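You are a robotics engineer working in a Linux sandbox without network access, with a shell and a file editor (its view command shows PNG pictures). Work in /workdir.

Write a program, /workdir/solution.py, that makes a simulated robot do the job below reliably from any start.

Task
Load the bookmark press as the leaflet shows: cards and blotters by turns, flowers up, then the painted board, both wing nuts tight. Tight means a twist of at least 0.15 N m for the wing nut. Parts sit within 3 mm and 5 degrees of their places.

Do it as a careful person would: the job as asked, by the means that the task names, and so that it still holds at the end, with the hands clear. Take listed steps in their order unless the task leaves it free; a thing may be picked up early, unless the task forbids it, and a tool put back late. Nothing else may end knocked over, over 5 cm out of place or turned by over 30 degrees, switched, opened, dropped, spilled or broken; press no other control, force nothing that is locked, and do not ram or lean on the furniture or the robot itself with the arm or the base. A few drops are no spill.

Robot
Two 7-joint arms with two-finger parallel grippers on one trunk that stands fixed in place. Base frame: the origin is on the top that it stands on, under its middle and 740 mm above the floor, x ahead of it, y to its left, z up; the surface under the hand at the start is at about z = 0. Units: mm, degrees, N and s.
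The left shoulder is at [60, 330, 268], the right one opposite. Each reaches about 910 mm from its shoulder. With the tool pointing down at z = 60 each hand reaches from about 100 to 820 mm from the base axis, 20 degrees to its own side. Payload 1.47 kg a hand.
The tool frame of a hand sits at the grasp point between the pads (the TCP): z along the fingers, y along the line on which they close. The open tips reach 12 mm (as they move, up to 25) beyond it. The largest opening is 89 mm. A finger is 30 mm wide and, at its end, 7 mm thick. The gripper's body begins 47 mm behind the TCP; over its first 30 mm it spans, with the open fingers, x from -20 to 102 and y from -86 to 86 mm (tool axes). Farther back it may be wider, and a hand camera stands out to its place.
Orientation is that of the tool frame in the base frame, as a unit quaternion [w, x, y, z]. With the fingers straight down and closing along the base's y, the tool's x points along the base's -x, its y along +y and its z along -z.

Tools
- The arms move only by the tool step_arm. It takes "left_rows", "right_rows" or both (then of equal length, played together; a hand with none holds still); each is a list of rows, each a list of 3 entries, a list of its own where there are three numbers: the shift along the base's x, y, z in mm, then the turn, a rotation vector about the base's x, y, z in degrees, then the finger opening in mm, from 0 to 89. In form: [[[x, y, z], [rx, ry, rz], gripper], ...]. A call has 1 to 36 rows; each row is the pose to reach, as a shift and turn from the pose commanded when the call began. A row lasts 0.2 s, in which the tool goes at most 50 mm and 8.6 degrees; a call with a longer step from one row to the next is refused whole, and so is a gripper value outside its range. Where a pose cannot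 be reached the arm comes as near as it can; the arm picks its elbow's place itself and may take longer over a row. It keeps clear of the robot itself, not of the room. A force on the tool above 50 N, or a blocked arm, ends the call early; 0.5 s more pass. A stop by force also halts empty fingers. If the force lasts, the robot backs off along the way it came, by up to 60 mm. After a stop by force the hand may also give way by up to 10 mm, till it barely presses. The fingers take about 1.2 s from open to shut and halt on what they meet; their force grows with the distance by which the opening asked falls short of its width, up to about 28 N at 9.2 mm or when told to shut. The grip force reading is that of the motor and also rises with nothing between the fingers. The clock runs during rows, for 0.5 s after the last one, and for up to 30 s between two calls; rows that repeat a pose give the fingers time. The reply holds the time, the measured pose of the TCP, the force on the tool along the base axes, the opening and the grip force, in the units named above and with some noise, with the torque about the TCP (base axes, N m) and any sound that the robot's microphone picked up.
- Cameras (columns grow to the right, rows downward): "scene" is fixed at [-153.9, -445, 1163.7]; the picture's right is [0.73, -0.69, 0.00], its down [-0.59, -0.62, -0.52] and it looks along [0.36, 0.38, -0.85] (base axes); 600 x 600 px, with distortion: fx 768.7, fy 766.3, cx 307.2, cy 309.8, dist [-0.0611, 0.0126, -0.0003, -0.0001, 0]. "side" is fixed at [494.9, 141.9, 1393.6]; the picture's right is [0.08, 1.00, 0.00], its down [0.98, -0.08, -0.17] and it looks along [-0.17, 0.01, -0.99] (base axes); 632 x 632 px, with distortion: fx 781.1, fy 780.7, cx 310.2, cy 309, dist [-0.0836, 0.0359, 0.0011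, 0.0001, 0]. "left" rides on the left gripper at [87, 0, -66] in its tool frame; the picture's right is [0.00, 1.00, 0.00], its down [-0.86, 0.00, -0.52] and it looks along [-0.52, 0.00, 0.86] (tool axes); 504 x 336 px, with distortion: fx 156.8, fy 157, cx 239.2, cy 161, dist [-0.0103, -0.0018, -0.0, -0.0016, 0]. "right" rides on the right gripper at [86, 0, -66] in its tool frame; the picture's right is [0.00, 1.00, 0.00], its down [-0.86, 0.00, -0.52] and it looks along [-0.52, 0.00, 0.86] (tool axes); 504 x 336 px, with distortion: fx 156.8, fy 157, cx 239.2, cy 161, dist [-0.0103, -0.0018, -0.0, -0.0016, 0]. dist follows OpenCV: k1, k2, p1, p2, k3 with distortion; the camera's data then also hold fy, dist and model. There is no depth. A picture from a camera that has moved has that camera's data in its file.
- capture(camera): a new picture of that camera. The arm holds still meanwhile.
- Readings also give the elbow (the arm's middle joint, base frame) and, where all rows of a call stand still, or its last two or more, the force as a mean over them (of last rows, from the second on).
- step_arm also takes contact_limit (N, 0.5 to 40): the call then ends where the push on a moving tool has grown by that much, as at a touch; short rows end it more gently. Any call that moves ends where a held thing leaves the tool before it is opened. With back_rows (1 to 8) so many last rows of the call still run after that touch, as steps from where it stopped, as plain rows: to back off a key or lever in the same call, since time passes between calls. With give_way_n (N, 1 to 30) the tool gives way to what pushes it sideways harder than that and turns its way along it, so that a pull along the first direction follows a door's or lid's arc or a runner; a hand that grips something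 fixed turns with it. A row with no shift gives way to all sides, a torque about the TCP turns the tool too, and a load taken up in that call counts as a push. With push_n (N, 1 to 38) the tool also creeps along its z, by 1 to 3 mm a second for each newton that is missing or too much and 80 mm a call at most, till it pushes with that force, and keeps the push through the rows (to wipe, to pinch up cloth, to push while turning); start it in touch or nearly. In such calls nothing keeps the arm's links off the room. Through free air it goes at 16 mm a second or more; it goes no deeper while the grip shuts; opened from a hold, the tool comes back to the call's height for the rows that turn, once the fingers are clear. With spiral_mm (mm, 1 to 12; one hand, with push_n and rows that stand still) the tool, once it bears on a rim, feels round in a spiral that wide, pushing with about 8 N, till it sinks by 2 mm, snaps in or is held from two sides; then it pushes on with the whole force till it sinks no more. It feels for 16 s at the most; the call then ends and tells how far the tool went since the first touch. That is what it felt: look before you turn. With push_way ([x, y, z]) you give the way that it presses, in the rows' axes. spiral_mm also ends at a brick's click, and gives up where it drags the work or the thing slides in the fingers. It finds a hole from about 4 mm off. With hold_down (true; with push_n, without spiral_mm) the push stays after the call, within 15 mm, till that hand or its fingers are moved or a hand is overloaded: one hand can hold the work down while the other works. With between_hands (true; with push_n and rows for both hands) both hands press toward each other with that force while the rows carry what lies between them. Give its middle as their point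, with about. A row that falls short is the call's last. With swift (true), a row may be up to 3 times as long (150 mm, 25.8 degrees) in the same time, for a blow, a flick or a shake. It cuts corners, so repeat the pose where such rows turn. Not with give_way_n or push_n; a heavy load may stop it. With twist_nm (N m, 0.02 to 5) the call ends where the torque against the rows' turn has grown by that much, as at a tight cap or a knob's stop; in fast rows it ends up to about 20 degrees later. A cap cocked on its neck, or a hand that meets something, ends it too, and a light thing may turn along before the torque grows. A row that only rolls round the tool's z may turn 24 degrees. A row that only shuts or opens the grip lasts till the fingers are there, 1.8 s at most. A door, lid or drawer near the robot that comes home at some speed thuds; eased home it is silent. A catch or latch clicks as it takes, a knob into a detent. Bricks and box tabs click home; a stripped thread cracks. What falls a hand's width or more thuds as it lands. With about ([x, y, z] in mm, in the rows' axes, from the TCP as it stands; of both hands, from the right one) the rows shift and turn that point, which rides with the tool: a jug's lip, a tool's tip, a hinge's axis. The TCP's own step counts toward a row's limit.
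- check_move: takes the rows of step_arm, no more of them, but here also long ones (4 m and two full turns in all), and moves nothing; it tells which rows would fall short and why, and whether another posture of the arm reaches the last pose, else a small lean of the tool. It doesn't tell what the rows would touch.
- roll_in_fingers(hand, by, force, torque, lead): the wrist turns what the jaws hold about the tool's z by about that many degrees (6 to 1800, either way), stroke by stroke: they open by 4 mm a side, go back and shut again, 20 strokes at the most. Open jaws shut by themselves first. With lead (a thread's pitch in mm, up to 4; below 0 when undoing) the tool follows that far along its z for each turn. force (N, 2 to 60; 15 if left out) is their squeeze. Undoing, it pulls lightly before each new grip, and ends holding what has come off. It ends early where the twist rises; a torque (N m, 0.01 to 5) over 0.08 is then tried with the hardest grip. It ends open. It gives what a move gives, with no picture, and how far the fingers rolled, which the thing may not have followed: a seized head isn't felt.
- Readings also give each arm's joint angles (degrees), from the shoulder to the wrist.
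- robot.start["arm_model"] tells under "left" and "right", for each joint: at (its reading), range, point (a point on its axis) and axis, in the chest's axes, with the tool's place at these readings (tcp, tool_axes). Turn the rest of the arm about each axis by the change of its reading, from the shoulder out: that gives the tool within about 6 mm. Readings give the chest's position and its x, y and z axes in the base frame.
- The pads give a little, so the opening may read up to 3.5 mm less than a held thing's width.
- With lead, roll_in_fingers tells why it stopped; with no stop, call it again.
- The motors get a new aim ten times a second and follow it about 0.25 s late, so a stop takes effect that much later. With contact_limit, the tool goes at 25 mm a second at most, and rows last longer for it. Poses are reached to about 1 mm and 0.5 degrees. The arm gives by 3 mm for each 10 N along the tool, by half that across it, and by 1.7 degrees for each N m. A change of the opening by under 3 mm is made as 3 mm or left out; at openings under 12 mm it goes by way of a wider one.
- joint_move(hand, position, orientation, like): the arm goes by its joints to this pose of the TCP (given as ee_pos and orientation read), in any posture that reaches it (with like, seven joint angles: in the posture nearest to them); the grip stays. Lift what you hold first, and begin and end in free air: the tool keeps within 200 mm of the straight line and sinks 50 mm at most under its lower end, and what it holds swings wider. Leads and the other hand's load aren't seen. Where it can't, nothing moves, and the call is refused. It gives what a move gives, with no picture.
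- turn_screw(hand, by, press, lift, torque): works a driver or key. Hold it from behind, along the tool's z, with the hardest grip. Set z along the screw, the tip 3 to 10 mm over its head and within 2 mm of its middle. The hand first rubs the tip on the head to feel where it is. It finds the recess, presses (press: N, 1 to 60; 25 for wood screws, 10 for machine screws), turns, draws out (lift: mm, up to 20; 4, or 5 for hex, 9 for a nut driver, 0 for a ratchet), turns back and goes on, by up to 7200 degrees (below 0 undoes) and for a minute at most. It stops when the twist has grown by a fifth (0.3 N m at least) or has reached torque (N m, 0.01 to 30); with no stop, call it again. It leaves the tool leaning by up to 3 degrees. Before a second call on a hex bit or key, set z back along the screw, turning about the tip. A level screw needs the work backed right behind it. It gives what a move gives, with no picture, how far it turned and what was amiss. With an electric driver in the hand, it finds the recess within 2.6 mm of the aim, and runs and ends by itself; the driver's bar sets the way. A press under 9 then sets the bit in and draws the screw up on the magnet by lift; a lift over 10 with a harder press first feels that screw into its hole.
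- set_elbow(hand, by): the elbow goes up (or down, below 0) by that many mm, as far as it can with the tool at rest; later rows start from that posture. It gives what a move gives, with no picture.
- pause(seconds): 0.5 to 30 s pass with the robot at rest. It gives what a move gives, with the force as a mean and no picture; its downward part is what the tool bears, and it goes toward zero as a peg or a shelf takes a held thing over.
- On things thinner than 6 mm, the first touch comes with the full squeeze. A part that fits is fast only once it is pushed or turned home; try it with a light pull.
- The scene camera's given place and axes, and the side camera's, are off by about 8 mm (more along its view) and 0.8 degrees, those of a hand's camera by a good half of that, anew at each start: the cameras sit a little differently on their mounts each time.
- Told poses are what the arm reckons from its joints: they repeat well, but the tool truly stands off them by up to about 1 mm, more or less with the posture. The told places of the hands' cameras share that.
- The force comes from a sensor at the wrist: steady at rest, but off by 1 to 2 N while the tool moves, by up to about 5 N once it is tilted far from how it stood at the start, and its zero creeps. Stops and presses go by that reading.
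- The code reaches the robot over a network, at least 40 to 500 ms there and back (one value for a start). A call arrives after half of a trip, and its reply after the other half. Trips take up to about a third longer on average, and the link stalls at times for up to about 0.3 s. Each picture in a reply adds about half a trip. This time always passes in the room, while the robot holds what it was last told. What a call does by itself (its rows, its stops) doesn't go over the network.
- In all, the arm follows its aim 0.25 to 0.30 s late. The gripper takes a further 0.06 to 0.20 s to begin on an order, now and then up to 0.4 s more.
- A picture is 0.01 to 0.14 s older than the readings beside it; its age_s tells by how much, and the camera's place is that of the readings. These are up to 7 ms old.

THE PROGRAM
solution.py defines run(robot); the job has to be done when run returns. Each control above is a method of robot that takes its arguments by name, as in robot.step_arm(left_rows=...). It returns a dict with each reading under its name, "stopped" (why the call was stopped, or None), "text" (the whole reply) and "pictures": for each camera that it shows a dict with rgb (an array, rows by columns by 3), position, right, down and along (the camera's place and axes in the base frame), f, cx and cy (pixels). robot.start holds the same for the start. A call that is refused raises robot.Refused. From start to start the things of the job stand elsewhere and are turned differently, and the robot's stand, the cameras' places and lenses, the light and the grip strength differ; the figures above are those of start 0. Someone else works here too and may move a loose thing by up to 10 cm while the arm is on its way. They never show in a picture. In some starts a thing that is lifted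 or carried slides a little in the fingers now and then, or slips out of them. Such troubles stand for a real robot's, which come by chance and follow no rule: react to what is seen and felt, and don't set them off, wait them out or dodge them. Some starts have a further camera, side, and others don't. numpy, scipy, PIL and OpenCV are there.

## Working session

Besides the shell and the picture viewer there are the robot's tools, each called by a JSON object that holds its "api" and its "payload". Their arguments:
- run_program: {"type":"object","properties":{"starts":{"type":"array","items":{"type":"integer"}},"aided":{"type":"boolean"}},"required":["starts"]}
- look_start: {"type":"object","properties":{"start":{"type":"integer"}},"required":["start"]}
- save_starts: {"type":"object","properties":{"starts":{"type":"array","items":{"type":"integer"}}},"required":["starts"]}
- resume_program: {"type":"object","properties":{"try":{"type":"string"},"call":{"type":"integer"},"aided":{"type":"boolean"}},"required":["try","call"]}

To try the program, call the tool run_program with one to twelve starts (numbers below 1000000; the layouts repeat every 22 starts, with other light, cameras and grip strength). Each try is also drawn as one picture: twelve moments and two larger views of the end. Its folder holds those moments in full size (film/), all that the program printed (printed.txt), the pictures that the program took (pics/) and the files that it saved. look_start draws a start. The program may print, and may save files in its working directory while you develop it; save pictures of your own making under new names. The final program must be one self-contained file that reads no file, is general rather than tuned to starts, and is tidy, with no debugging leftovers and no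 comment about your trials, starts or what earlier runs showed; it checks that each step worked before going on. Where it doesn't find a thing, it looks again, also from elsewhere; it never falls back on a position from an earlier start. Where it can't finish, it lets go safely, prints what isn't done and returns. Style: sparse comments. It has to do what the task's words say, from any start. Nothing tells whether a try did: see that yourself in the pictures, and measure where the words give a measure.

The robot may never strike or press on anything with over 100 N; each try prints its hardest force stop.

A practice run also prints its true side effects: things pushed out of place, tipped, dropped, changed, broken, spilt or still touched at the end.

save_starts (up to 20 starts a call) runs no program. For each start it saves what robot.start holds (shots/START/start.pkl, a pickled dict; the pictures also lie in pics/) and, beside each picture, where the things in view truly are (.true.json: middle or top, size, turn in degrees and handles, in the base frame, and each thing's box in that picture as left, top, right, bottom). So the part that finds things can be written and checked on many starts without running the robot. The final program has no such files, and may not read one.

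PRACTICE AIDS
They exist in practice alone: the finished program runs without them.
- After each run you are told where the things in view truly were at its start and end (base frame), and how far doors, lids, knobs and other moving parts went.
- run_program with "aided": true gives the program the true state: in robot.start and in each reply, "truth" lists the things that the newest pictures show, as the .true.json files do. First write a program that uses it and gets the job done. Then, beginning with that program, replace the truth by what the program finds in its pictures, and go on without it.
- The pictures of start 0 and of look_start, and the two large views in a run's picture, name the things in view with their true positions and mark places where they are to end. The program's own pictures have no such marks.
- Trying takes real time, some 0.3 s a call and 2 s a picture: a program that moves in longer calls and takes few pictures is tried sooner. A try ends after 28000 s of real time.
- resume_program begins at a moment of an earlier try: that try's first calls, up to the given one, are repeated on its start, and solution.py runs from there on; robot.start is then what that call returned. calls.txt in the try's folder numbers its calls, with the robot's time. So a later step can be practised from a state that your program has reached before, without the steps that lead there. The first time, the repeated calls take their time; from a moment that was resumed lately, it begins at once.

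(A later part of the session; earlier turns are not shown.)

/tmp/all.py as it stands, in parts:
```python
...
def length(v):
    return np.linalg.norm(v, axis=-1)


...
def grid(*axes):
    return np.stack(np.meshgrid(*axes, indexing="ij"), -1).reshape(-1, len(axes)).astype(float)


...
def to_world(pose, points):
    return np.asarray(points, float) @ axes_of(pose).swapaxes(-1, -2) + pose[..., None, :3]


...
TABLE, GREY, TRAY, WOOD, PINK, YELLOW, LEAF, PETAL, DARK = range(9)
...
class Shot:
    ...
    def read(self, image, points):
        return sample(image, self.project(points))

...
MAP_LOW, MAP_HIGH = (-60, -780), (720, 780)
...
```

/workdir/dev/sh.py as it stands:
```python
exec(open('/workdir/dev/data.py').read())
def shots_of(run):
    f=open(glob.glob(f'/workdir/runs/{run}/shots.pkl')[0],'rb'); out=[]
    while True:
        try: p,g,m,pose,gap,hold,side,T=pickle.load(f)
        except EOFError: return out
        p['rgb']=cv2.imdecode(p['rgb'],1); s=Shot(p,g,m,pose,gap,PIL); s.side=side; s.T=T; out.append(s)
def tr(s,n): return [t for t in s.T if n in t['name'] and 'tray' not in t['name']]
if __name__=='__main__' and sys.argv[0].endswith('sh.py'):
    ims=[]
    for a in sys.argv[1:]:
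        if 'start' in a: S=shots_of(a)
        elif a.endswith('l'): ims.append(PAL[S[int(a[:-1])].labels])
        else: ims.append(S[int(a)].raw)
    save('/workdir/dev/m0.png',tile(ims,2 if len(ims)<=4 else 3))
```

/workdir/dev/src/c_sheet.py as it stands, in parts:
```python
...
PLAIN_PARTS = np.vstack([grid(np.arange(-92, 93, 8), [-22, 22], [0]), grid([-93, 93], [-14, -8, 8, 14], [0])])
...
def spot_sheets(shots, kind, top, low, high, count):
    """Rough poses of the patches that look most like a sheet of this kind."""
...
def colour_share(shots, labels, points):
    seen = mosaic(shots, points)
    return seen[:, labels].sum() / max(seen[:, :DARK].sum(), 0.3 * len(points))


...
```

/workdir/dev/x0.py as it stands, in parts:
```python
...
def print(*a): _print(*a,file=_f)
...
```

```bash
cd /workdir && cat dev/data.py; cat dev/ev.sh; ls runs | tail -12; bash dev/ev.sh 035_start131 '^ |^fit|^shot|^bolts' 220 | head -150
```

```text
import pickle,glob,sys,time
open('/tmp/all.py','w').write(''.join(open(f).read() for f in sorted(glob.glob('/workdir/dev/src/*.py')))); exec(compile(open('/tmp/all.py').read(),'/tmp/all.py','exec'))
def dbg(*a): VERB and print(*a)
VERB=0
truth=keep=lambda *a:""
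PIL=np.array([[0,0,0],[60,330,0],[60,-330,0.]])
PAL=np.uint8([[90,140,220],[200,200,200],[120,200,120],[200,140,60],[255,150,200],[240,240,80],[0,100,0],[255,0,0],[0,0,0]])
KIND={'press base':'base','corrugated card':'card','daisy blotter':'daisy','fern blotter':'fern','painted board':'board'}
ST=[0,2,3,5,7,8,10,11,13,15,18,20]
def load(s):
    D=pickle.load(open(f'/workdir/runs/013_start{s}/log.pkl','rb'))
    for h in('left','right'):
        g=colour_gains([e['pic'] for e in D['log'] if e['cam']==h and e['tag']=='survey'][:2]); m=np.zeros(6)
        for e in D['log']:
            if e['cam']==h: e['shot']=Shot(e['pic'],g,m,e['pose']*[1,1,1,1,1,-1],e['gap'],False,PIL)
    return D
def save(name,im): cv2.imwrite(name,np.clip(im,0,255).astype(np.uint8)[...,::-1])
def tile(ims,n):
    ims=list(ims); ims+=[ims[0]*0]*(-len(ims)%n)
    return np.vstack([np.hstack(ims[i:i+n]) for i in range(0,len(ims),n)])
np.set_printoptions(suppress=True,precision=2,linewidth=200)
#!/bin/bash
awk '/^shot/{s=$2; next} /^(DROP|TROUBLE|STEP|press |fallen|truly|bites|part|felt|grasp|threaded|bolts|sheet|nut |survey)/{print NR" #"s" "$0}' /workdir/runs/$1/out.txt | grep -v "${2:-^\$}" | cut -c1-${3:-215}
033_start237
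033_start238
034_start232
034_start238
035_start115
035_start123
035_start129
035_start130
035_start131
035_start222
035_start229
035_start231
1 # STEP finding the press and making room for the hands real 0
67 #14 bolts [147 147] [142 146]
68 #14 press left 0 [373.44 242.43 14. 35.38 0. 0. ] [ 1.38 -0.63 -3.52 0.26 0.16 -0.13] ('T', [374.0, 243.0, 25.0], -144.0, 0)
77 #14 survey {'card': [[396.0, 472.0, 88.0], [308.0, 476.0, 88.0], [224.0, 476.0, 88.0]], 'daisy': [[304.0, -132.0, 88.0]], 'fern': [[388.0, -132.0, 92.0], [432.0, 472.0, 88.0], [460.0, -200.0, 0.0], [184.0, 480.0, 88.0
78 #14 press strain 0.10786613708072931
115 #21 bolts [147 147] [140 143]
116 #21 press right 0 [374.12 242.82 14. 35.67 0. 0. ] [ 7.29 -4.63 4.03 -0.19 0.22 -0.72] ('T', [374.0, 243.0, 25.0], -144.0, 0)
117 #21 STEP taking the painted board off the blotters real 127
134 #23 sheet [441.26 -42.7 30.13 64.48 4.13 0.61] ('T', [441.0, -43.0, 23.0], 64.0, 4)
137 #23 grasp [-4. 0.14 12.8 0. -0. -0.61] [0. 0. 0. 0. 0. 0. 0. 0. 0. 0. 0. 0. 0. 0. 0. 0. 0. 0.]
152 #25 STEP layer 1 (card) real 163
162 #27 bolts [42 42] [41 42]
163 #27 press left 0 [373.41 242.22 14. 35.37 0. 0. ]  ('T', [374.0, 243.0, 25.0], -144.0, 0)
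176 #30 sheet [396.51 474.26 20.71 88.62 0.48 -0.35] ('T', [397.0, 475.0, 20.0], -91.0, 0)
179 #30 grasp [ 4. -0.08 12.8 180. -0. -0.35] [0. 0. 0.11 0.31 0.37 0.36 0.21 0.03 0.04 0. 0. 0. 0.17 0.22 0.23 0.23 0.04 0.16]
193 #33 threaded [0. 0.] 7 False [-0.3 0.72 -7.1 -0.18 0.01 0.03] ('T', [375.0, 242.0, 46.0], -145.0, 0) ('T', [374.0, 243.0, 25.0], -144.0, 0)
202 #33 felt 17.4 18.0
204 #33 STEP layer 2 (daisy) real 209
216 #35 sheet [ 292.5 -130.56 20.69 90.04 0.2 -1.15] ('T', [293.0, -130.0, 19.0], -90.0, 0)
219 #35 grasp [ 4. -0.28 13.8 180. -0. -1.15] [0.17 0.2 0.35 0.56 0.63 0.57 0.33 0.1 0.1 0.18 0.21 0.22 0.45 0.57 0.55 0.57 0.33 0.45]
249 #39 TROUBLE the daisy lay face down
263 #42 bolts [54 54] [53 51]
264 #42 press left 1 [373.68 242.34 18. 35.01 0. 0. ]  ('T', [375.0, 242.0, 25.0], -144.0, 0)
265 #42 fallen daisy [ 97.44 -97.23 16.94 -119.79 6.85 -49.85] -0.36
266 #42 truly ('T', [560.0, 561.0, 7.0], 90.0, 179) ('T', [375.0, 242.0, 25.0], -144.0, 0)
316 #53 bolts [54 54] [53 52]
317 #53 press left 1 [373.87 242.19 18. 34.85 0. 0. ]  ('T', [375.0, 242.0, 25.0], -144.0, 0)
323 #53 felt 17.7 18.0
333 #53 survey {'daisy': [[548.0, 552.0, 88.0], [561.0, 601.0, 90.0]], 'card': [[312.0, 476.0, 88.0], [224.0, 476.0, 88.0]], 'fern': [[380.0, -132.0, 92.0], [256.0, 364.0, 0.0], [324.0, -60.0, 0.0], [380.0, 544.0, 0.0], 
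343 #55 bolts [38 38] [37 38]
344 #55 press left 1 [373.58 241.72 18. 34.81 0. 0. ]  ('T', [375.0, 242.0, 25.0], -144.0, 0)
357 #58 sheet [559.95 559.49 1.9 89.38 0.26 0.21] ('T', [560.0, 561.0, 7.0], 90.0, 179)
360 #58 grasp [ 4. -0. 20.4 180. -0. 0. ] [0. 0. 0. 0. 0. 0. 0. 0. 0. 0. 0. 0. 0. 0. 0. 0. 0. 0.]
394 #63 TROUBLE the daisy lay face down
409 #66 bolts [54 54] [54 54]
410 #66 press left 1 [373.56 242.1 18. 34.94 0. 0. ]  ('T', [375.0, 242.0, 25.0], -144.0, 0)
411 #66 fallen daisy [212.01 -24.58 28.17 6.59 12.3 38.26] -0.68
412 #66 truly ('T', [161.0, 120.0, 1.0], -15.0, 0) ('T', [375.0, 242.0, 25.0], -144.0, 0)
462 #77 bolts [57 57] [55 55]
463 #77 press left 1 [373.83 241.96 18. 34.83 0. 0. ]  ('T', [375.0, 242.0, 25.0], -144.0, 0)
469 #77 felt 17.7 18.0
479 #77 survey {'daisy': [[168.0, 116.0, 164.0], [122.0, 130.0, 165.0]], 'card': [[312.0, 476.0, 88.0], [224.0, 476.0, 88.0]], 'fern': [[380.0, -132.0, 92.0], [376.0, 404.0, 0.0], [380.0, 544.0, 0.0], [324.0, -60.0, 0.0]
489 #79 bolts [36 36] [32 36]
490 #79 press left 1 [373.78 241.74 18. 34.81 0. 0. ]  ('T', [375.0, 242.0, 25.0], -144.0, 0)
504 #82 sheet [159.92 120.23 3.21 164.65 0.1 1.07] ('T', [161.0, 120.0, 1.0], -15.0, 0)
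507 #82 grasp [-4. -0. 19.09 0. -0. 0. ] [0. 0. 0. 0. 0. 0. 0. 0. 0. 0. 0. 0. 0. 0. 0. 0. 0. 0.]
526 #87 threaded [0. 0.] 7 True [ 0.01 0.29 -1.88 -0.13 0.44 -0.01] ('T', [375.0, 242.0, 51.0], 35.0, 1) ('T', [375.0, 242.0, 25.0], -145.0, 0)
534 #89 threaded [-0.37 0.34] 7 True [-0.58 0.47 -1.58 0.05 0.28 0.08] ('T', [375.0, 242.0, 50.0], 35.0, 1) ('T', [375.0, 242.0, 25.0], -145.0, 0)
542 #91 threaded [ 0.06 -0.7 ] 7 False [ 0.26 -0.88 -6.42 0.17 -0.3 -0.02] ('T', [373.0, 243.0, 45.0], 35.0, 0) ('T', [375.0, 243.0, 25.0], -145.0, 0)
551 #91 felt 20.3 20.5
553 #91 STEP layer 3 (card) real 589
564 #93 bolts [34 34] [28 34]
565 #93 press left 2 [372.51 242.32 20.5 34.64 0. 0. ]  ('T', [374.0, 243.0, 25.0], -145.0, 0)
578 #96 sheet [310.25 476.14 22.88 88.53 -0.21 -2.45] ('T', [311.0, 477.0, 20.0], -91.0, 0)
581 #96 grasp [ 4. -0.55 12.79 180. -0. -2.45] [0.01 0. 0.13 0.36 0.44 0.44 0.3 0.04 0.05 0. 0.03 0.02 0.26 0.27 0.28 0.32 0.03 0.19]
595 #99 threaded [0. 0.] 7 False [-0.04 0.3 -6.41 -0.4 0.22 0.08] ('T', [374.0, 242.0, 16.0], -145.0, 0) ('T', [374.0, 243.0, 25.0], -145.0, 0)
604 #99 felt 23.7 24.5
606 #99 STEP layer 4 (fern) real 634
618 #101 sheet [ 378.48 -130.06 20.23 91.12 -0.01 0.58] ('T', [379.0, -130.0, 19.0], -89.0, 0)
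621 #101 grasp [ 4. 0.14 13.8 180. 0. 0.58] [0. 0.02 0.17 0.43 0.48 0.47 0.3 0.03 0.06 0. 0.01 0.02 0.25 0.33 0.35 0.35 0.07 0.22]
651 #105 TROUBLE the fern lay face down
664 #108 bolts [42 42] [41 42]
665 #108 press left 3 [372.86 242.22 24.5 34.53 0. 0. ]  ('T', [374.0, 243.0, 25.0], -145.0, 0)
666 #108 fallen fern [201.22 -58.99 17.45 6.12 17.7 20.43] -0.51
667 #108 truly ('T', [581.0, 541.0, 1.0], 120.0, 180) ('T', [374.0, 243.0, 25.0], -145.0, 0)
715 #119 bolts [42 42] [42 42]
716 #119 press left 3 [373.06 242.02 24.5 34.48 0. 0. ]  ('T', [374.0, 243.0, 25.0], -145.0, 0)
722 #119 felt 23.9 24.5
732 #119 survey {'fern': [[568.0, 532.0, 120.0], [296.0, 544.0, 176.0], [260.0, 484.0, 116.0], [292.0, 408.0, 0.0], [184.0, 480.0, 88.0], [404.0, -100.0, 0.0], [408.0, -196.0, 0.0], [561.0, 576.0, 120.0]], 'card': [[224.
741 #121 bolts [28 28] [26 28]
742 #121 press left 3 [372.96 241.85 24.5 34.43 0. 0. ]  ('T', [374.0, 243.0, 25.0], -145.0, 0)
755 #124 sheet [580.9 539.71 2.12 119.81 0.22 0.84] ('T', [581.0, 541.0, 1.0], 120.0, 180)
758 #124 grasp [ 4. -0. 20.18 180. -0. 0. ] [0. 0. 0. 0. 0. 0. 0. 0. 0. 0. 0. 0. 0. 0. 0. 0. 0. 0.]
792 #129 TROUBLE the fern lay face down
807 #132 bolts [42 42] [41 42]
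808 #132 press left 3 [372.73 242.38 24.5 34.55 0. 0. ]  ('T', [374.0, 243.0, 25.0], -145.0, 0)
809 #132 fallen fern [197.08 -43.75 17.94 14.93 17.59 7.65] -0.54
810 #132 truly ('T', [162.0, 120.0, 1.0], -15.0, 0) ('T', [374.0, 243.0, 25.0], -145.0, 0)
860 #143 bolts [42 42] [42 42]
861 #143 press left 3 [372.95 242.16 24.5 34.47 0. 0. ]  ('T', [374.0, 243.0, 25.0], -145.0, 0)
867 #143 felt 23.7 24.5
877 #143 survey {'fern': [[164.0, 116.0, 164.0], [292.0, 404.0, 0.0], [188.0, 480.0, 88.0], [404.0, -100.0, 0.0], [260.0, 488.0, 116.0], [408.0, -196.0, 0.0], [292.0, 544.0, 0.0], [122.0, 130.0, 165.0]], 'card': [[224.0,
886 #145 bolts [28 28] [26 28]
887 #145 press left 3 [372.83 242.12 24.5 34.45 0. 0. ]  ('T', [374.0, 243.0, 25.0], -145.0, 0)
909 #148 sheet [184.95 513.34 7.8 88.76 0.35 6.1 ] ('T', [162.0, 120.0, 1.0], -15.0, 0)
912 #148 grasp [ 3.98 0.4 17.52 180. -0. 0. ] [0.5 0.5 0.5 0.5 0.5 0.5 0.5 0.5 0.5 0.5 0.5 0.5 0.49 0.49 0.39 0.26 0.13 0.2 ]
941 #151 sheet [184.4 513.7 9.34 88.67 0.12 5.8 ] ('T', [162.0, 120.0, 1.0], -15.0, 0)
944 #151 grasp [ 14. 1.39 13.73 180. 0. 5.8 ] [0.5 0.5 0.5 0.5 0.5 0.5 0.5 0.5 0.5 0.5 0.5 0.49 0.48 0.49 0.36 0.25 0.12 0.19]
974 #154 sheet [183.82 514.66 9.03 88.63 0.06 6.01] ('T', [162.0, 120.0, 1.0], -15.0, 0)
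977 #154 grasp [ 4. 0.25 16.17 180. -0. -0. ] [0.5 0.5 0.5 0.5 0.5 0.5 0.5 0.5 0.5 0.5 0.5 0.5 0.5 0.5 0.38 0.24 0.12 0.19]
1006 #157 sheet [183.95 514.48 9.53 88.65 0.15 5.49] ('T', [162.0, 120.0, 1.0], -15.0, 0)
1009 #157 grasp [ 14. 1.32 13.74 180. 0. 5.49] [0.5 0.5 0.5 0.5 0.5 0.5 0.5 0.5 0.5 0.5 0.5 0.5 0.49 0.49 0.37 0.27 0.12 0.19]
1039 #160 sheet [183.62 514.36 9.37 88.61 0.08 5.27] ('T', [162.0, 120.0, 1.0], -15.0, 0)
1042 #160 grasp [ 14. 1.27 13.74 180. 0. 5.27] [0.5 0.5 0.5 0.5 0.5 0.5 0.5 0.5 0.5 0.5 0.5 0.5 0.5 0.5 0.38 0.27 0.14 0.22]
1056 #161 TROUBLE the fern does not stay in the fingers
1070 #164 bolts [42 42] [41 41]
1071 #164 press left 3 [373.13 242.05 24.5 34.61 0. 0. ]  ('T', [374.0, 243.0, 25.0], -145.0, 0)
1072 #164 fallen fern [163.1 -58.67 30.33 6.93 22.12 36.17] -0.32
1073 #164 truly ('T', [162.0, 120.0, 1.0], -15.0, 0) ('T', [374.0, 243.0, 25.0], -145.0, 0)
1122 #175 bolts [42 42] [40 42]
1123 #175 press left 3 [372.81 242.06 24.5 34.48 0. 0. ]  ('T', [374.0, 243.0, 25.0], -145.0, 0)
1129 #175 felt 23.8 24.5
1139 #175 survey {'fern': [[184.0, 480.0, 88.0], [260.0, 488.0, 116.0], [296.0, 548.0, 176.0], [288.0, 408.0, 0.0], [168.0, 116.0, 164.0], [404.0, -100.0, 0.0], [408.0, -196.0, 0.0], [185.0, 529.0, -91.0]], 'card': [[224
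1148 #177 bolts [28 28] [26 28]
1149 #177 press left 3 [372.95 242.17 24.5 34.47 0. 0. ]  ('T', [374.0, 243.0, 25.0], -145.0, 0)
1171 #180 sheet [184.7 443.96 22.33 86.47 -5.9 0.76] ('T', [162.0, 120.0, 1.0], -15.0, 0)
1174 #180 grasp [ 74. 0.18 13.8 179.72 -20. 0.81] [0.5 0.5 0.5 0.5 0.5 0.5 0.43 0.38 0.41 0.5 0.5 0.5 0.5 0.5 0.5 0.5 0.5 0.5 ]
1193 #183 TROUBLE the fern is not where it was
1204 #186 bolts [42 42] [41 41]
1205 #186 press left 3 [373.26 242.1 24.5 34.63 0. 0. ]  ('T', [374.0, 243.0, 25.0], -145.0, 0)
1206 #186 fallen fern [164.67 -64.9 29.79 1.55 22.47 33.11] -0.33
1207 #186 truly ('T', [162.0, 120.0, 1.0], -15.0, 0) ('T', [374.0, 243.0, 25.0], -145.0, 0)
1256 #197 bolts [42 42] [42 42]
1257 #197 press left 3 [372.79 242.05 24.5 34.53 0. 0. ]  ('T', [374.0, 243.0, 25.0], -145.0, 0)
1263 #197 felt 23.8 24.5
1273 #197 survey {'fern': [[184.0, 480.0, 88.0], [260.0, 488.0, 116.0], [296.0, 548.0, 176.0], [288.0, 408.0, 0.0], [168.0, 112.0, 164.0], [408.0, -100.0, 0.0], [408.0, -196.0, 0.0], [185.0, 529.0, -91.0]], 'card': [[224
1282 #199 bolts [28 28] [27 28]
1283 #199 press left 3 [372.97 242.18 24.5 34.55 0. 0. ]  ('T', [374.0, 243.0, 25.0], -145.0, 0)
1304 #202 TROUBLE the fern is not where it was
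1315 #205 bolts [42 42] [42 39]
1316 #205 press left 3 [373.2 242. 24.5 34.65 0. 0. ]  ('T', [374.0, 243.0, 25.0], -145.0, 0)
1317 #205 fallen fern [101.4 -76.05 34.13 44.99 6.37 54.88] -0.28
1318 #205 truly ('T', [162.0, 120.0, 1.0], -15.0, 0) ('T', [374.0, 243.0, 25.0], -145.0, 0)
1363 #216 bolts [42 42] [41 42]
1364 #216 press right 3 [373.73 242.54 24.5 34.93 0. 0. ]  ('T', [374.0, 243.0, 25.0], -145.0, 0)
1370 #216 felt 24.5 24.5
1380 #216 survey {'fern': [[184.0, 480.0, 88.0], [256.0, 468.0, 64.0], [296.0, 548.0, 176.0], [288.0, 408.0, 0.0], [164.0, 116.0, 164.0], [404.0, -100.0, 0.0], [408.0, -196.0, 0.0], [185.0, 529.0, -91.0]], 'card': [[224.
1391 #218 bolts [28 28] [27 28]
1392 #218 press left 3 [373.08 242.44 24.5 34.61 0. 0. ]  ('T', [374.0, 243.0, 25.0], -145.0, 0)
1413 #221 TROUBLE the fern is not where it was
1428 #224 bolts [42 42] [42 42]
1429 #224 press left 3 [372.7 242.59 24.5 34.67 0. 0. ]  ('T', [374.0, 243.0, 25.0], -145.0, 0)
1430 #224 fallen fern [171.5 -58.96 27.26 8.96 22.62 25.72] -0.59
1431 #224 truly ('T', [162.0, 120.0, 1.0], -15.0, 0) ('T', [374.0, 243.0, 25.0], -145.0, 0)
1481 #235 bolts [42 42] [41 42]
1482 #235 press left 3 [373.07 242.42 24.5 34.63 0. 0. ]  ('T', [374.0, 243.0, 25.0], -145.0, 0)
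1488 #235 felt 23.9 24.5
1498 #235 survey {'fern': [[184.0, 480.0, 88.0], [260.0, 468.0, 60.0], [296.0, 548.0, 176.0], [288.0, 408.0, 0.0], [168.0, 116.0, 164.0], [404.0, -100.0, 0.0], [404.0, -196.0, 0.0], [185.0, 529.0, -91.0]], 'card': [[224.
1507 #237 bolts [28 28] [27 28]
1508 #237 press left 3 [372.98 242.44 24.5 34.63 0. 0. ]  ('T', [374.0, 243.0, 25.0], -145.0, 0)
1530 #240 sheet [184.26 514.03 8.61 88.7 -0.05 8.17] ('T', [162.0, 120.0, 1.0], -15.0, 0)
1533 #240 grasp [ 14. 0.54 17.55 180. -0. -0. ] [0.5 0.5 0.5 0.5 0.5 0.5 0.5 0.5 0.5 0.5 0.5 0.5 0.5 0.5 0.39 0.27 0.14 0.2 ]
1562 #243 sheet [183.64 514.78 9.5 88.59 0.07 5.81] ('T', [162.0, 120.0, 1.0], -15.0, 0)
1565 #243 grasp [ 34. 1.4 13.73 180. 0. 5.81] [0.5 0.5 0.5 0.5 0.5 0.5 0.5 0.5 0.5 0.5 0.5 0.5 0.5 0.5 0.38 0.27 0.15 0.21]
1595 #246 sheet [183.58 514.88 9.27 88.57 0.03 6.49] ('T', [162.0, 120.0, 1.0], -15.0, 0)
1598 #246 grasp [ 14. 0.27 16.14 180. -0. -0. ] [0.5 0.5 0.5 0.5 0.5 0.5 0.5 0.5 0.5 0.5 0.5 0.5 0.5 0.5 0.37 0.27 0.13 0.2 ]
1628 #249 sheet [182.46 515.49 10.05 88.56 0.02 4.14] ('T', [162.0, 120.0, 1.0], -15.0, 0)
1631 #249 grasp [ 34. 1. 13.76 180. 0. 4.14] [0.5 0.5 0.5 0.5 0.5 0.5 0.5 0.5 0.5 0.5 0.5 0.5 0.5 0.5 0.41 0.27 0.15 0.23]
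1661 #252 sheet [182.69 515.52 9.77 88.57 0.09 5.86] ('T', [162.0, 120.0, 1.0], -15.0, 0)
1664 #252 grasp [ 34. 1.41 13.73 180. 0. 5.86] [0.5 0.5 0.5 0.5 0.5 0.5 0.5 0.5 0.5 0.5 0.5 0.5 0.5 0.5 0.41 0.27 0.15 0.23]
```

```bash
cd /workdir && python dev/sh.py 035_start131 147 147l 148 148l && sed -n 895,912p runs/035_start131/out.txt | cut -c1-200
```

```text
shot 147
  l 1219.9 [160. 517.8 110.1 -91.95 -0.16 0.33] 88.8 [1.0, 0.5, -0.5] 0.01   
  elbow [-43.3 -50.6 -23.9 174.6 -21.9 55.6 41.9] 11.995145291236156
  raised [-50. -48.9 -15.1 175. -14.1 53.7 36.4] [160.3 517.9 110.1 -91.94 -0. 0. ]
shot 148
fit fern 2 [185.75 442.73 21.29 86.6 -5.65 0.99] 0.35 0.77 0.88
fit fern 2 [185.78 442.97 21.44 86.58 -5.62 1.04] 0.35 0.77 0.88
fit fern 2 [184.95 513.34 7.8 88.76 0.35 6.1 ] 0.51 0.82 0.95
fit fern 2 [254.59 398.77 25.49 37.69 -9.44 25.41] 0.13 0.56 0.63
fit fern 2 [253.77 403.76 29.08 42.97 -11.99 23.15] 0.12 0.54 0.62
fit fern 2 [250.28 393.24 15.73 9.57 -5.31 -24.55] 0.31 0.66 0.41
fit fern 2 [265.57 401.24 23.53 22.46 3.96 44.8 ] 0.12 0.5 0.69
fit fern 2 [247.11 389.26 12.7 12.14 -7.62 -29.73] 0.34 0.7 0.38
fit fern 2 [256.15 451.6 39. 1.06 -2.77 31.04] 0.25 0.63 0.46
sheet [184.95 513.34 7.8 88.76 0.35 6.1 ] ('T', [162.0, 120.0, 1.0], -15.0, 0)
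  l 1226.5 [190.4 518.2 69.8 -91.28 -0.31 -5.75] 65.5 [0.5, 0.6, -0.3] 0.02   
  elbow [-45.2 -29.5 -8.7 172.4 -13.4 41.3 46.4] 0.4772104926063321
grasp [ 3.98 0.4 17.52 180. -0. 0. ] [0.5 0.5 0.5 0.5 0.5 0.5 0.5 0.5 0.5 0.5 0.5 0.5 0.49 0.49 0.39 0.26 0.13 0.2 ]
```

View /workdir/dev/m0.png

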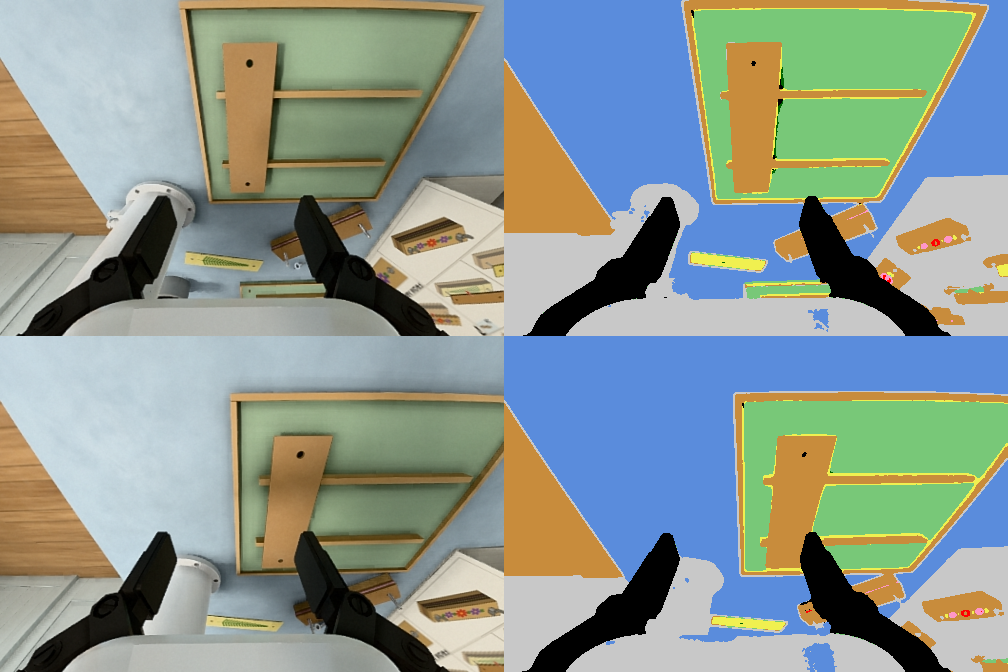

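```bash
cd /workdir && ls runs/*/shots.pkl | sed 's/_start.*//' | sort | uniq -c; du -sh runs; df -h . | tail -1; cat dev/pics.py; cat dev/t_up.py; ls dev/*.py
```

```text
      3 runs/017
      5 runs/018
      5 runs/019
      4 runs/020
      6 runs/021
      8 runs/022
      8 runs/023
      2 runs/025
      6 runs/026
      4 runs/027
      2 runs/028
      3 runs/029
      1 runs/030
     12 runs/031
     12 runs/032
      2 runs/034
      8 runs/035
5.6G	runs
/dev/vda        252G  7.2G   74G   9% /
import glob,json,cv2,numpy as np,os,re
def pics(run):
    T={int(l.split()[0]):float(l.split()[1]) for l in open(f'/workdir/runs/{run}/calls.txt') if l[0].isdigit()}
    out=[]
    for f in glob.glob(f'/workdir/runs/{run}/pics/*.json'):
        n,cam=os.path.basename(f)[:-5].split('_')
        if cam in('left','right') and 'true' not in f: out.append((int(n),cam,json.load(open(f)),f[:-5]+'.png'))
    return sorted(out,key=lambda p:p[0]),T
exec(open('/workdir/dev/data.py').read())
def mk(run,layout):
    P,T=pics(run)
    class R: start=pickle.load(open(f'/workdir/shots/{layout}/start.pkl','rb')); Refused=Exception
    job=Job(R); S={}
    for n,cam,j,f in P:
        if n==0: continue
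        a=job.arms[cam=='right']; j['rgb']=cv2.imread(f)[...,::-1]
        r,d,al=(np.array(j[k]) for k in('right','down','along'))
        tx=unit(-.857*d-.515*al); tz=unit(-.515*d+.857*al)
        ax=np.array([-tx,r,-tz]).T
        S[n]=Shot(j,a.gains,a.mount,pose_of(np.array(j['position'])-ax@LENS,ax),89,job.room.pillars); S[n].side=cam
    first=list(S.values())[:8]
    for a in job.arms: a.gains[:]=colour_gains([s for s in first if s.side==a.side][1:])
    job.room.learn(first)
    return job,S
exec(open('/workdir/dev/pics.py').read())
def show(run,END):
    rows=[]
    for s,xy in END.items():
        job,S=mk(f'{run}_start{s}',s%22)
        near=[n for n in S if length(S[n].hand[:2]-xy)<45 and S[n].hand[2]<60]
        for labs in ([PINK,GREY],[YELLOW,LEAF]):
            ok=[n for n in near if colour_share([S[n]],labs[:1],to_world(S[n].hand,grid(np.arange(-70,-29,4),[-22,22],[-20])))>0.6]
            n=ok[-1] if ok else near[0]
            im=S[n].raw[20:260,130:350].copy(); cv2.putText(im,f'{s} #{n}',(3,15),0,0.5,(255,0,0)); rows.append(im)
    save('/workdir/dev/m0.png',tile(rows,6))
dev/build.py
dev/cam.py
dev/collect.py
dev/data.py
dev/dbg.py
dev/drop_sheets.py
dev/ed.py
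dev/flip.py
dev/lint.py
dev/lst.py
dev/mont.py
dev/nat.py
dev/pics.py
dev/sh.py
dev/short.py
dev/solution_033.py
dev/t1.py
dev/t10.py
dev/t11.py
dev/t12.py
dev/t13.py
dev/t14.py
dev/t15.py
dev/t2.py
dev/t3.py
dev/t4.py
dev/t5.py
dev/t6.py
dev/t7.py
dev/t8.py
dev/t9.py
dev/t_col.py
dev/t_face.py
dev/t_face2.py
dev/t_kin.py
dev/t_lay.py
dev/t_map.py
dev/t_self.py
dev/t_self2.py
dev/t_up.py
dev/t_view.py
dev/x0.py
dev/x1.py
dev/x2.py
dev/x3.py
dev/x4.py
```

```bash
cd /workdir && cat > dev/t_fern.py <<'EOF'
exec(open('/workdir/dev/sh.py').read())
import os
def surveys(S):
    ok=[s.hand[2]>150 and 15<s.hand[4]<29 and abs(s.hand[4]-20)>0.25 or (s.hand[2]>215 and s.hand[4]>15) for s in S]
    i=0
    while i+8<=len(S):
        if sum(ok[i:i+8])>=7 and ok[i] and len({s.side for s in S[i:i+4]})==1 and S[i].side!=S[i+4].side: yield i,S[i:i+8]; i+=8
        else: i+=1
if __name__=='__main__' and sys.argv[0].endswith('t_fern.py'):
  for run in sorted(sum((glob.glob(f'/workdir/runs/{r}_*/shots.pkl') for r in sys.argv[1:]),[])):
    name=run.split('/')[-2]; S=shots_of(name)
    for i,shots in list(surveys(S))[:9]:
        T=[t for s in shots for t in tr(s,'fern')]
        if not T: continue
        t=T[-1]
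        base=[b for s in shots for b in tr(s,'base')]
        if base and np.hypot(*(np.array(t['centre'])-base[-1]['centre'])[:2])<10: continue
        out=[]
        for p in spot_sheets(shots,'fern',20,MAP_LOW,MAP_HIGH,7):
            true=length(p[:2]-t['centre'][:2])<30
            whole=to_world(p,grid(np.arange(-92,93,4),np.arange(-24,25,4),[0]))
            out.append(('*' if true else '')+f"{colour_share(shots,[YELLOW],to_world(p,PLAIN_PARTS)):.2f}/{colour_share(shots,[YELLOW,LEAF],whole):.2f}")
        print(name,i,t['centre'],t['tilt'],' '.join(out),flush=True)
EOF
timeout 570 python dev/t_fern.py 031 032 2>&1 | cut -c1-170
```

```text
031_start0 0 [380.0, -108.0, 20.0] 1 *0.71/0.79 0.01/0.14 0.03/0.18 0.04/0.13 0.02/0.07 0.02/0.05 0.02/0.02
031_start0 37 [380.0, -108.0, 19.0] 0 *0.73/0.84 0.02/0.13 0.00/0.01 0.00/0.04 0.11/0.04 0.20/0.25 0.05/0.07
031_start0 86 [380.0, -108.0, 19.0] 0 *0.78/0.88 0.02/0.03 0.00/0.01 0.19/0.22 0.38/0.38 0.17/0.23 0.32/0.35
031_start0 118 [380.0, -108.0, 19.0] 0 *0.79/0.86 0.03/0.04 0.00/0.01 0.26/0.26 0.25/0.32 0.19/0.26 0.03/0.01
031_start0 147 [556.0, 554.0, 1.0] 0 *0.91/0.91 0.00/0.02 0.03/0.02 0.00/0.03 0.02/0.00 0.06/0.08 0.10/0.07
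031_start0 173 [397.0, 163.0, 1.0] 0 *0.78/0.89 0.03/0.02 0.01/0.01 0.00/0.06 0.04/0.01 0.00/0.06 0.07/0.06
031_start0 192 [397.0, 163.0, 1.0] 0 *0.72/0.86 0.02/0.03 0.00/0.01 0.00/0.06 0.01/0.05 0.08/0.08 0.01/0.00
031_start1 0 [379.0, -130.0, 19.0] 0 *0.92/0.95 0.19/0.14 0.05/0.13 0.12/0.15 0.34/0.36 0.00/0.05 0.36/0.40
031_start1 39 [379.0, -130.0, 19.0] 0 *0.86/0.90 0.02/0.05 0.00/0.02 0.22/0.25 0.00/0.01 0.30/0.32 0.08/0.07
031_start1 69 [379.0, -130.0, 19.0] 0 *1.00/1.00 0.25/0.33 0.00/0.04 0.00/0.03 0.31/0.31 0.29/0.36 0.31/0.33
031_start1 107 [266.0, 144.0, 1.0] 0 *0.71/0.88 0.01/0.03 0.00/0.03 0.01/0.05 0.03/0.06 0.00/0.01 0.02/0.06
031_start10 0 [379.0, -131.0, 25.0] 7 *0.66/0.80 0.04/0.20 0.31/0.36 0.02/0.08 0.37/0.39
031_start10 36 [379.0, -130.0, 19.0] 0 *0.81/0.88 0.08/0.12 0.01/0.04 0.00/0.03 0.03/0.05 0.29/0.30 0.02/0.00
031_start10 65 [379.0, -130.0, 19.0] 0 *0.84/0.91 0.01/0.02 0.07/0.12 0.22/0.32 0.00/0.03 0.02/0.06 0.23/0.32
031_start10 94 [379.0, -130.0, 19.0] 0 *0.65/0.80 0.01/0.04 0.01/0.02 0.20/0.28 0.00/0.02 0.22/0.23 0.22/0.20
031_start10 138 [170.0, 175.0, 1.0] 0 *0.76/0.79 0.00/0.05 0.00/0.02 0.00/0.03 0.00/0.02 0.05/0.05 0.05/0.08
031_start11 0 [335.0, -128.0, 20.0] 1 *0.85/0.92 0.03/0.13 0.26/0.37
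031_start11 52 [335.0, -127.0, 19.0] 0 *1.00/1.00 0.02/0.04 0.00/0.02 0.28/0.27 0.33/0.32 0.29/0.32 0.25/0.35
031_start11 93 [312.0, 187.0, 1.0] 0 *0.73/0.89 0.01/0.04 0.00/0.02 0.00/0.01 0.08/0.08 0.02/0.04 0.02/0.04
031_start13 0 [379.0, -430.0, 19.0] 0 *0.71/0.65 0.05/0.05 0.11/0.08 0.02/0.07 0.09/0.02 0.14/0.10 0.03/0.03
031_start13 42 [379.0, -430.0, 19.0] 0 *1.00/1.00 0.28/0.31 0.01/0.02 0.00/0.03 0.34/0.34 0.01/0.01 0.00/0.00
031_start16 0 [379.0, -180.0, 20.0] 0 *0.91/0.96 0.03/0.13 0.09/0.14 0.06/0.11 0.17/0.10 0.06/0.07 0.30/0.40
031_start16 42 [379.0, -180.0, 19.0] 0 *1.00/1.00 0.02/0.09 0.31/0.32 0.01/0.05 0.02/0.03 0.09/0.13 0.22/0.36
031_start16 80 [379.0, -180.0, 19.0] 0 *1.00/1.00 0.03/0.08 0.30/0.32 0.00/0.02 0.00/0.06 0.07/0.12 0.21/0.34
031_start16 118 [379.0, -180.0, 19.0] 0 *0.78/0.87 0.26/0.24 0.02/0.08 0.00/0.02 0.22/0.32 0.03/0.04 0.07/0.12
031_start16 166 [301.0, 118.0, 1.0] 0 *0.57/0.82 0.02/0.05 0.02/0.03 0.02/0.07 0.02/0.06 0.01/0.05 0.05/0.06
031_start19 0 [318.0, -147.0, 25.0] 6 *0.71/0.77 0.11/0.13 0.42/0.45 0.10/0.15 0.06/0.08 0.22/0.15 0.02/0.10
031_start19 37 [318.0, -147.0, 19.0] 0 *1.00/1.00 0.00/0.01 0.00/0.04 0.30/0.31 0.32/0.33 0.00/0.02 0.08/0.08
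031_start19 58 [318.0, -147.0, 19.0] 0 *1.00/1.00 0.00/0.02 0.05/0.05 0.28/0.35 0.30/0.31 0.22/0.33 0.02/0.01
031_start19 79 [318.0, -147.0, 19.0] 0 *1.00/1.00 0.00/0.02 0.02/0.05 0.31/0.33 0.29/0.26 0.32/0.32 0.30/0.26
031_start19 112 [236.0, 145.0, 1.0] 0 *0.70/0.86 0.00/0.02 0.00/0.05 0.03/0.04 0.00/0.01 0.11/0.04 0.03/0.06
031_start21 0 [379.0, -130.0, 22.0] 3 *0.56/0.67 0.20/0.24 0.25/0.31 0.08/0.10
031_start21 36 [379.0, -130.0, 19.0] 0 *0.53/0.69 0.02/0.03 0.00/0.04 0.00/0.02 0.17/0.17 0.29/0.28 0.00/0.00
031_start21 66 [379.0, -130.0, 19.0] 0 *0.54/0.71 0.01/0.04 0.00/0.01 0.15/0.16 0.01/0.05 0.01/0.01 0.09/0.06
031_start21 96 [379.0, -130.0, 19.0] 0 *0.65/0.81 0.03/0.04 0.13/0.21 0.00/0.02 0.19/0.29 0.12/0.19 0.06/0.05
031_start21 134 [391.0, 174.0, 1.0] 0 *0.71/0.88 0.02/0.03 0.00/0.02 0.00/0.03 0.00/0.01 0.03/0.03 0.08/0.08
031_start4 0 [379.0, -130.0, 19.0] 0 *0.36/0.44 0.07/0.18 0.04/0.16 0.06/0.17 0.21/0.21 0.33/0.32 0.20/0.18
031_start4 46 [379.0, -130.0, 19.0] 0 *0.79/0.87 0.06/0.10 0.01/0.04 0.00/0.07 0.30/0.31 0.08/0.13 0.07/0.08
031_start4 81 [379.0, -130.0, 19.0] 0 *0.98/0.98 0.04/0.10 0.25/0.36 0.00/0.02 0.11/0.13 0.24/0.32 0.01/0.07
031_start4 128 [379.0, -130.0, 19.0] 0 *0.86/0.91 0.00/0.04 0.01/0.08 0.24/0.33 0.31/0.29 0.02/0.07 0.22/0.29
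031_start5 0 [329.0, -80.0, 19.0] 0 *0.76/0.72 0.01/0.11 0.02/0.10 0.21/0.29 0.01/0.03 0.22/0.28 0.15/0.10
031_start5 46 [329.0, -80.0, 19.0] 0 *0.98/0.99 0.25/0.36 0.01/0.03 0.00/0.02 0.00/0.01 0.08/0.07 0.03/0.03
031_start5 87 [329.0, -80.0, 19.0] 0 *0.99/0.99 0.29/0.27 0.32/0.34 0.01/0.03 0.30/0.28 0.00/0.02 0.00/0.02
031_start5 118 [329.0, -80.0, 19.0] 0 *0.89/0.93 0.00/0.04 0.00/0.02 0.25/0.24 0.30/0.33 0.33/0.26 0.00/0.00
031_start5 148 [559.0, -157.0, 1.0] 0 *0.82/0.92 0.00/0.04 0.00/0.02 0.01/0.05 0.05/0.05 0.00/0.01 0.04/0.06
031_start7 0 [305.0, -78.0, 19.0] 0 *0.73/0.69 0.07/0.04 0.33/0.34 0.00/0.02 0.00/0.10 0.37/0.40 0.02/0.03
031_start7 39 [305.0, -78.0, 19.0] 0 *0.97/0.97 0.02/0.02 0.00/0.02 0.31/0.32 0.00/0.02 0.00/0.02 0.02/0.04
031_start7 89 [301.0, -65.0, 19.0] 0 *0.95/0.97 0.02/0.03 0.00/0.01 0.27/0.25 0.30/0.26 0.29/0.28 0.00/0.01
031_start7 142 [309.0, -54.0, 19.0] 0 *0.92/0.96 0.02/0.04 0.00/0.01 0.26/0.23 0.30/0.33 0.29/0.26 0.00/0.02
031_start7 195 [320.0, -17.0, 19.0] 0 *0.87/0.94 0.01/0.03 0.00/0.01 0.28/0.30 0.01/0.01 0.30/0.24 0.28/0.25
031_start7 248 [314.0, -2.0, 19.0] 0 *0.85/0.93 0.00/0.01 0.00/0.03 0.30/0.30 0.25/0.24 0.28/0.27 0.00/0.02
031_start8 0 [379.0, -80.0, 19.0] 0 *0.94/0.95 0.02/0.05 0.00/0.00 0.00/0.04 0.02/0.02 0.27/0.36 0.05/0.01
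031_start8 47 [379.0, -80.0, 19.0] 0 *0.83/0.89 0.01/0.03 0.24/0.27 0.00/0.00 0.04/0.04 0.00/0.00 0.00/0.00
031_start8 68 [379.0, -80.0, 19.0] 0 *0.87/0.92 0.21/0.30 0.01/0.03 0.00/0.01 0.26/0.28 0.22/0.30 0.00/0.00
031_start8 114 [379.0, -80.0, 19.0] 0 *0.95/0.96 0.00/0.03 0.24/0.30 0.30/0.31 0.00/0.01 0.25/0.33 0.00/0.00
```

```bash
cd /workdir && cat > dev/t_fern2.py <<'EOF'
exec(open('/workdir/dev/sh.py').read())
import re
for run in sorted(sum((glob.glob(f'/workdir/runs/{r}_*/shots.pkl') for r in sys.argv[1:]),[])):
    name=run.split('/')[-2]; S=shots_of(name); n=0; seen=set(); good=[]; bad=[]; cards=[]
    for l in open(run.replace('shots.pkl','out.txt')):
        if l.startswith('shot'): n=int(l.split()[1])
        m=re.match(r'fit (fern|card) (\d) \[(.*?)\] (\S+) (\S+) (\S+)',l)
        if m and float(m[4])>0.35 and float(m[5])>0.65 and float(m[6])>0.36:
            shots=S[n-int(m[2])+1:n+1]; p=np.array(m[3].split(),float)
            T=[t for s in shots for t in tr(s,m[1])]
            true=any(length(p[:2]-t['centre'][:2])<8 for t in T)
            y=round(float(colour_share(shots,[YELLOW],to_world(p,PLAIN_PARTS))),2)
            if m[1]=='card':
                if true: cards.append(y)
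            else: (good if true else bad).append(y)
            for s in shots:
                for k in ('rgb','hues'): s.__dict__.pop(k,None)
    print(name,'true',sorted(good)[:5],'false',sorted(bad)[-4:],'cards',sorted(cards)[-2:],flush=True)
EOF
timeout 575 python dev/t_fern2.py 026 031 032 035 2>&1 | cut -c1-170
```

```text
026_start15 true [] false [] cards []
026_start20 true [] false [] cards []
026_start37 true [] false [] cards []
026_start42 true [] false [] cards []
026_start59 true [] false [] cards []
026_start64 true [] false [] cards []
031_start0 true [0.35, 0.72, 0.72, 0.84, 0.86] false [] cards [0.0, 0.02]
031_start1 true [0.72, 0.99, 1.0, 1.0, 1.0] false [] cards [0.0, 0.0]
031_start10 true [0.36, 0.41, 0.71, 0.82, 0.96] false [] cards [0.0, 0.02]
031_start11 true [0.73, 0.82, 0.88, 0.95, 1.0] false [] cards [0.0, 0.0]
031_start13 true [0.99, 1.0, 1.0] false [] cards [0.0, 0.0]
031_start16 true [0.67, 0.95, 0.98, 0.99, 0.99] false [] cards [0.0, 0.0]
031_start19 true [0.99, 1.0, 1.0, 1.0, 1.0] false [] cards [0.0, 0.0]
031_start21 true [0.71, 0.79, 0.94, 0.99, 0.99] false [] cards [0.0, 0.2]
031_start4 true [0.66, 0.97, 1.0] false [] cards [0.0, 0.0]
031_start5 true [0.54, 0.67, 0.78, 0.96, 0.98] false [] cards [0.0, 0.0]
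031_start7 true [] false [] cards [0.0, 0.0]
031_start8 true [0.57, 0.62, 0.79, 0.79, 0.8] false [] cards [0.0, 0.0]
032_start110 true [] false [0.23, 0.83, 0.87] cards []
032_start111 true [] false [0.99, 0.99, 1.0, 1.0] cards []
032_start113 true [] false [0.84, 0.99, 1.0] cards []
032_start115 true [] false [0.97, 1.0, 1.0] cards []
032_start118 true [] false [0.66, 0.99, 1.0] cards []
032_start119 true [] false [0.26, 1.0, 1.0] cards []
032_start120 true [] false [0.24, 0.99, 1.0] cards []
032_start123 true [] false [0.62, 1.0, 1.0] cards []
032_start125 true [] false [0.99, 1.0, 1.0] cards []
032_start129 true [] false [0.99, 1.0, 1.0] cards []
032_start130 true [] false [0.94, 0.96, 1.0] cards []
032_start131 true [] false [0.68, 0.99, 0.99] cards []
035_start115 true [0.98, 1.0, 1.0, 1.0, 1.0] false [] cards [0.0, 0.0]
035_start123 true [0.85, 0.93, 1.0, 1.0, 1.0] false [] cards [0.0, 0.0]
035_start129 true [1.0, 1.0, 1.0, 1.0, 1.0] false [0.07, 0.07, 0.07, 0.08] cards [0.0, 0.0]
035_start130 true [0.7, 0.72, 0.98, 0.99, 1.0] false [] cards [0.0, 0.0]
035_start131 true [0.54, 1.0, 1.0, 1.0] false [0.34, 0.35, 0.35, 0.41] cards [0.0, 0.0]
035_start222 true [0.36, 0.86, 1.0, 1.0, 1.0] false [0.19, 0.24, 0.25, 0.41] cards [0.0, 0.0]
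035_start229 true [0.85, 0.88, 0.89, 1.0, 1.0] false [] cards [0.0, 0.0]
035_start231 true [0.37, 0.55, 0.75, 0.83, 1.0] false [1.0, 1.0] cards [0.0, 0.0]
```

```bash
cd /workdir && sed -i 's/y=round(float(colour_share(shots,\[YELLOW\],to_world(p,PLAIN_PARTS))),2)/y=round(float(colour_share(shots,[YELLOW,LEAF],to_world(p,MIDDLE_PART))),2)/' dev/t_fern2.py && timeout 575 python dev/t_fern2.py 031 032 035 2>&1 | cut -c1-170
```

```text
031_start0 true [0.87, 0.87, 0.92, 0.98, 1.0] false [] cards [0.0, 0.0]
031_start1 true [1.0, 1.0, 1.0, 1.0, 1.0] false [] cards [0.0, 0.0]
031_start10 true [0.26, 0.67, 0.69, 0.89, 0.99] false [] cards [0.0, 0.0]
031_start11 true [0.95, 1.0, 1.0, 1.0, 1.0] false [] cards [0.0, 0.0]
031_start13 true [0.98, 1.0, 1.0] false [] cards [0.0, 0.0]
031_start16 true [0.89, 0.99, 1.0, 1.0, 1.0] false [] cards [0.0, 0.0]
031_start19 true [1.0, 1.0, 1.0, 1.0, 1.0] false [] cards [0.0, 0.0]
031_start21 true [0.97, 0.99, 1.0, 1.0, 1.0] false [] cards [0.0, 0.0]
031_start4 true [0.58, 0.91, 1.0] false [] cards [0.0, 0.0]
031_start5 true [0.57, 0.98, 1.0, 1.0, 1.0] false [] cards [0.0, 0.0]
031_start7 true [] false [] cards [0.0, 0.0]
031_start8 true [0.92, 0.92, 0.93, 0.98, 0.99] false [] cards [0.0, 0.0]
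032_start110 true [] false [0.91, 1.0, 1.0] cards []
032_start111 true [] false [1.0, 1.0, 1.0, 1.0] cards []
032_start113 true [] false [0.83, 0.94, 1.0] cards []
032_start115 true [] false [0.99, 1.0, 1.0] cards []
032_start118 true [] false [1.0, 1.0, 1.0] cards []
032_start119 true [] false [0.27, 0.83, 1.0] cards []
032_start120 true [] false [0.63, 0.91, 1.0] cards []
032_start123 true [] false [0.92, 0.99, 1.0] cards []
032_start125 true [] false [0.71, 0.99, 1.0] cards []
032_start129 true [] false [0.99, 1.0, 1.0] cards []
032_start130 true [] false [0.66, 0.81, 1.0] cards []
032_start131 true [] false [1.0, 1.0, 1.0] cards []
035_start115 true [0.99, 1.0, 1.0, 1.0, 1.0] false [] cards [0.0, 0.0]
035_start123 true [0.89, 0.99, 1.0, 1.0, 1.0] false [] cards [0.0, 0.0]
035_start129 true [1.0, 1.0, 1.0, 1.0, 1.0] false [0.03, 0.03, 0.03, 0.04] cards [0.0, 0.0]
035_start130 true [0.52, 0.54, 1.0, 1.0, 1.0] false [] cards [0.0, 0.0]
035_start131 true [1.0, 1.0, 1.0, 1.0] false [0.04, 0.04, 0.24, 0.25] cards [0.0, 0.0]
035_start222 true [0.93, 1.0, 1.0, 1.0, 1.0] false [0.03, 0.03, 0.04, 0.04] cards [0.0, 0.0]
035_start229 true [0.78, 0.93, 1.0, 1.0, 1.0] false [] cards [0.0, 0.0]
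035_start231 true [0.48, 1.0, 1.0, 1.0, 1.0] false [1.0, 1.0] cards [0.0, 0.0]
```

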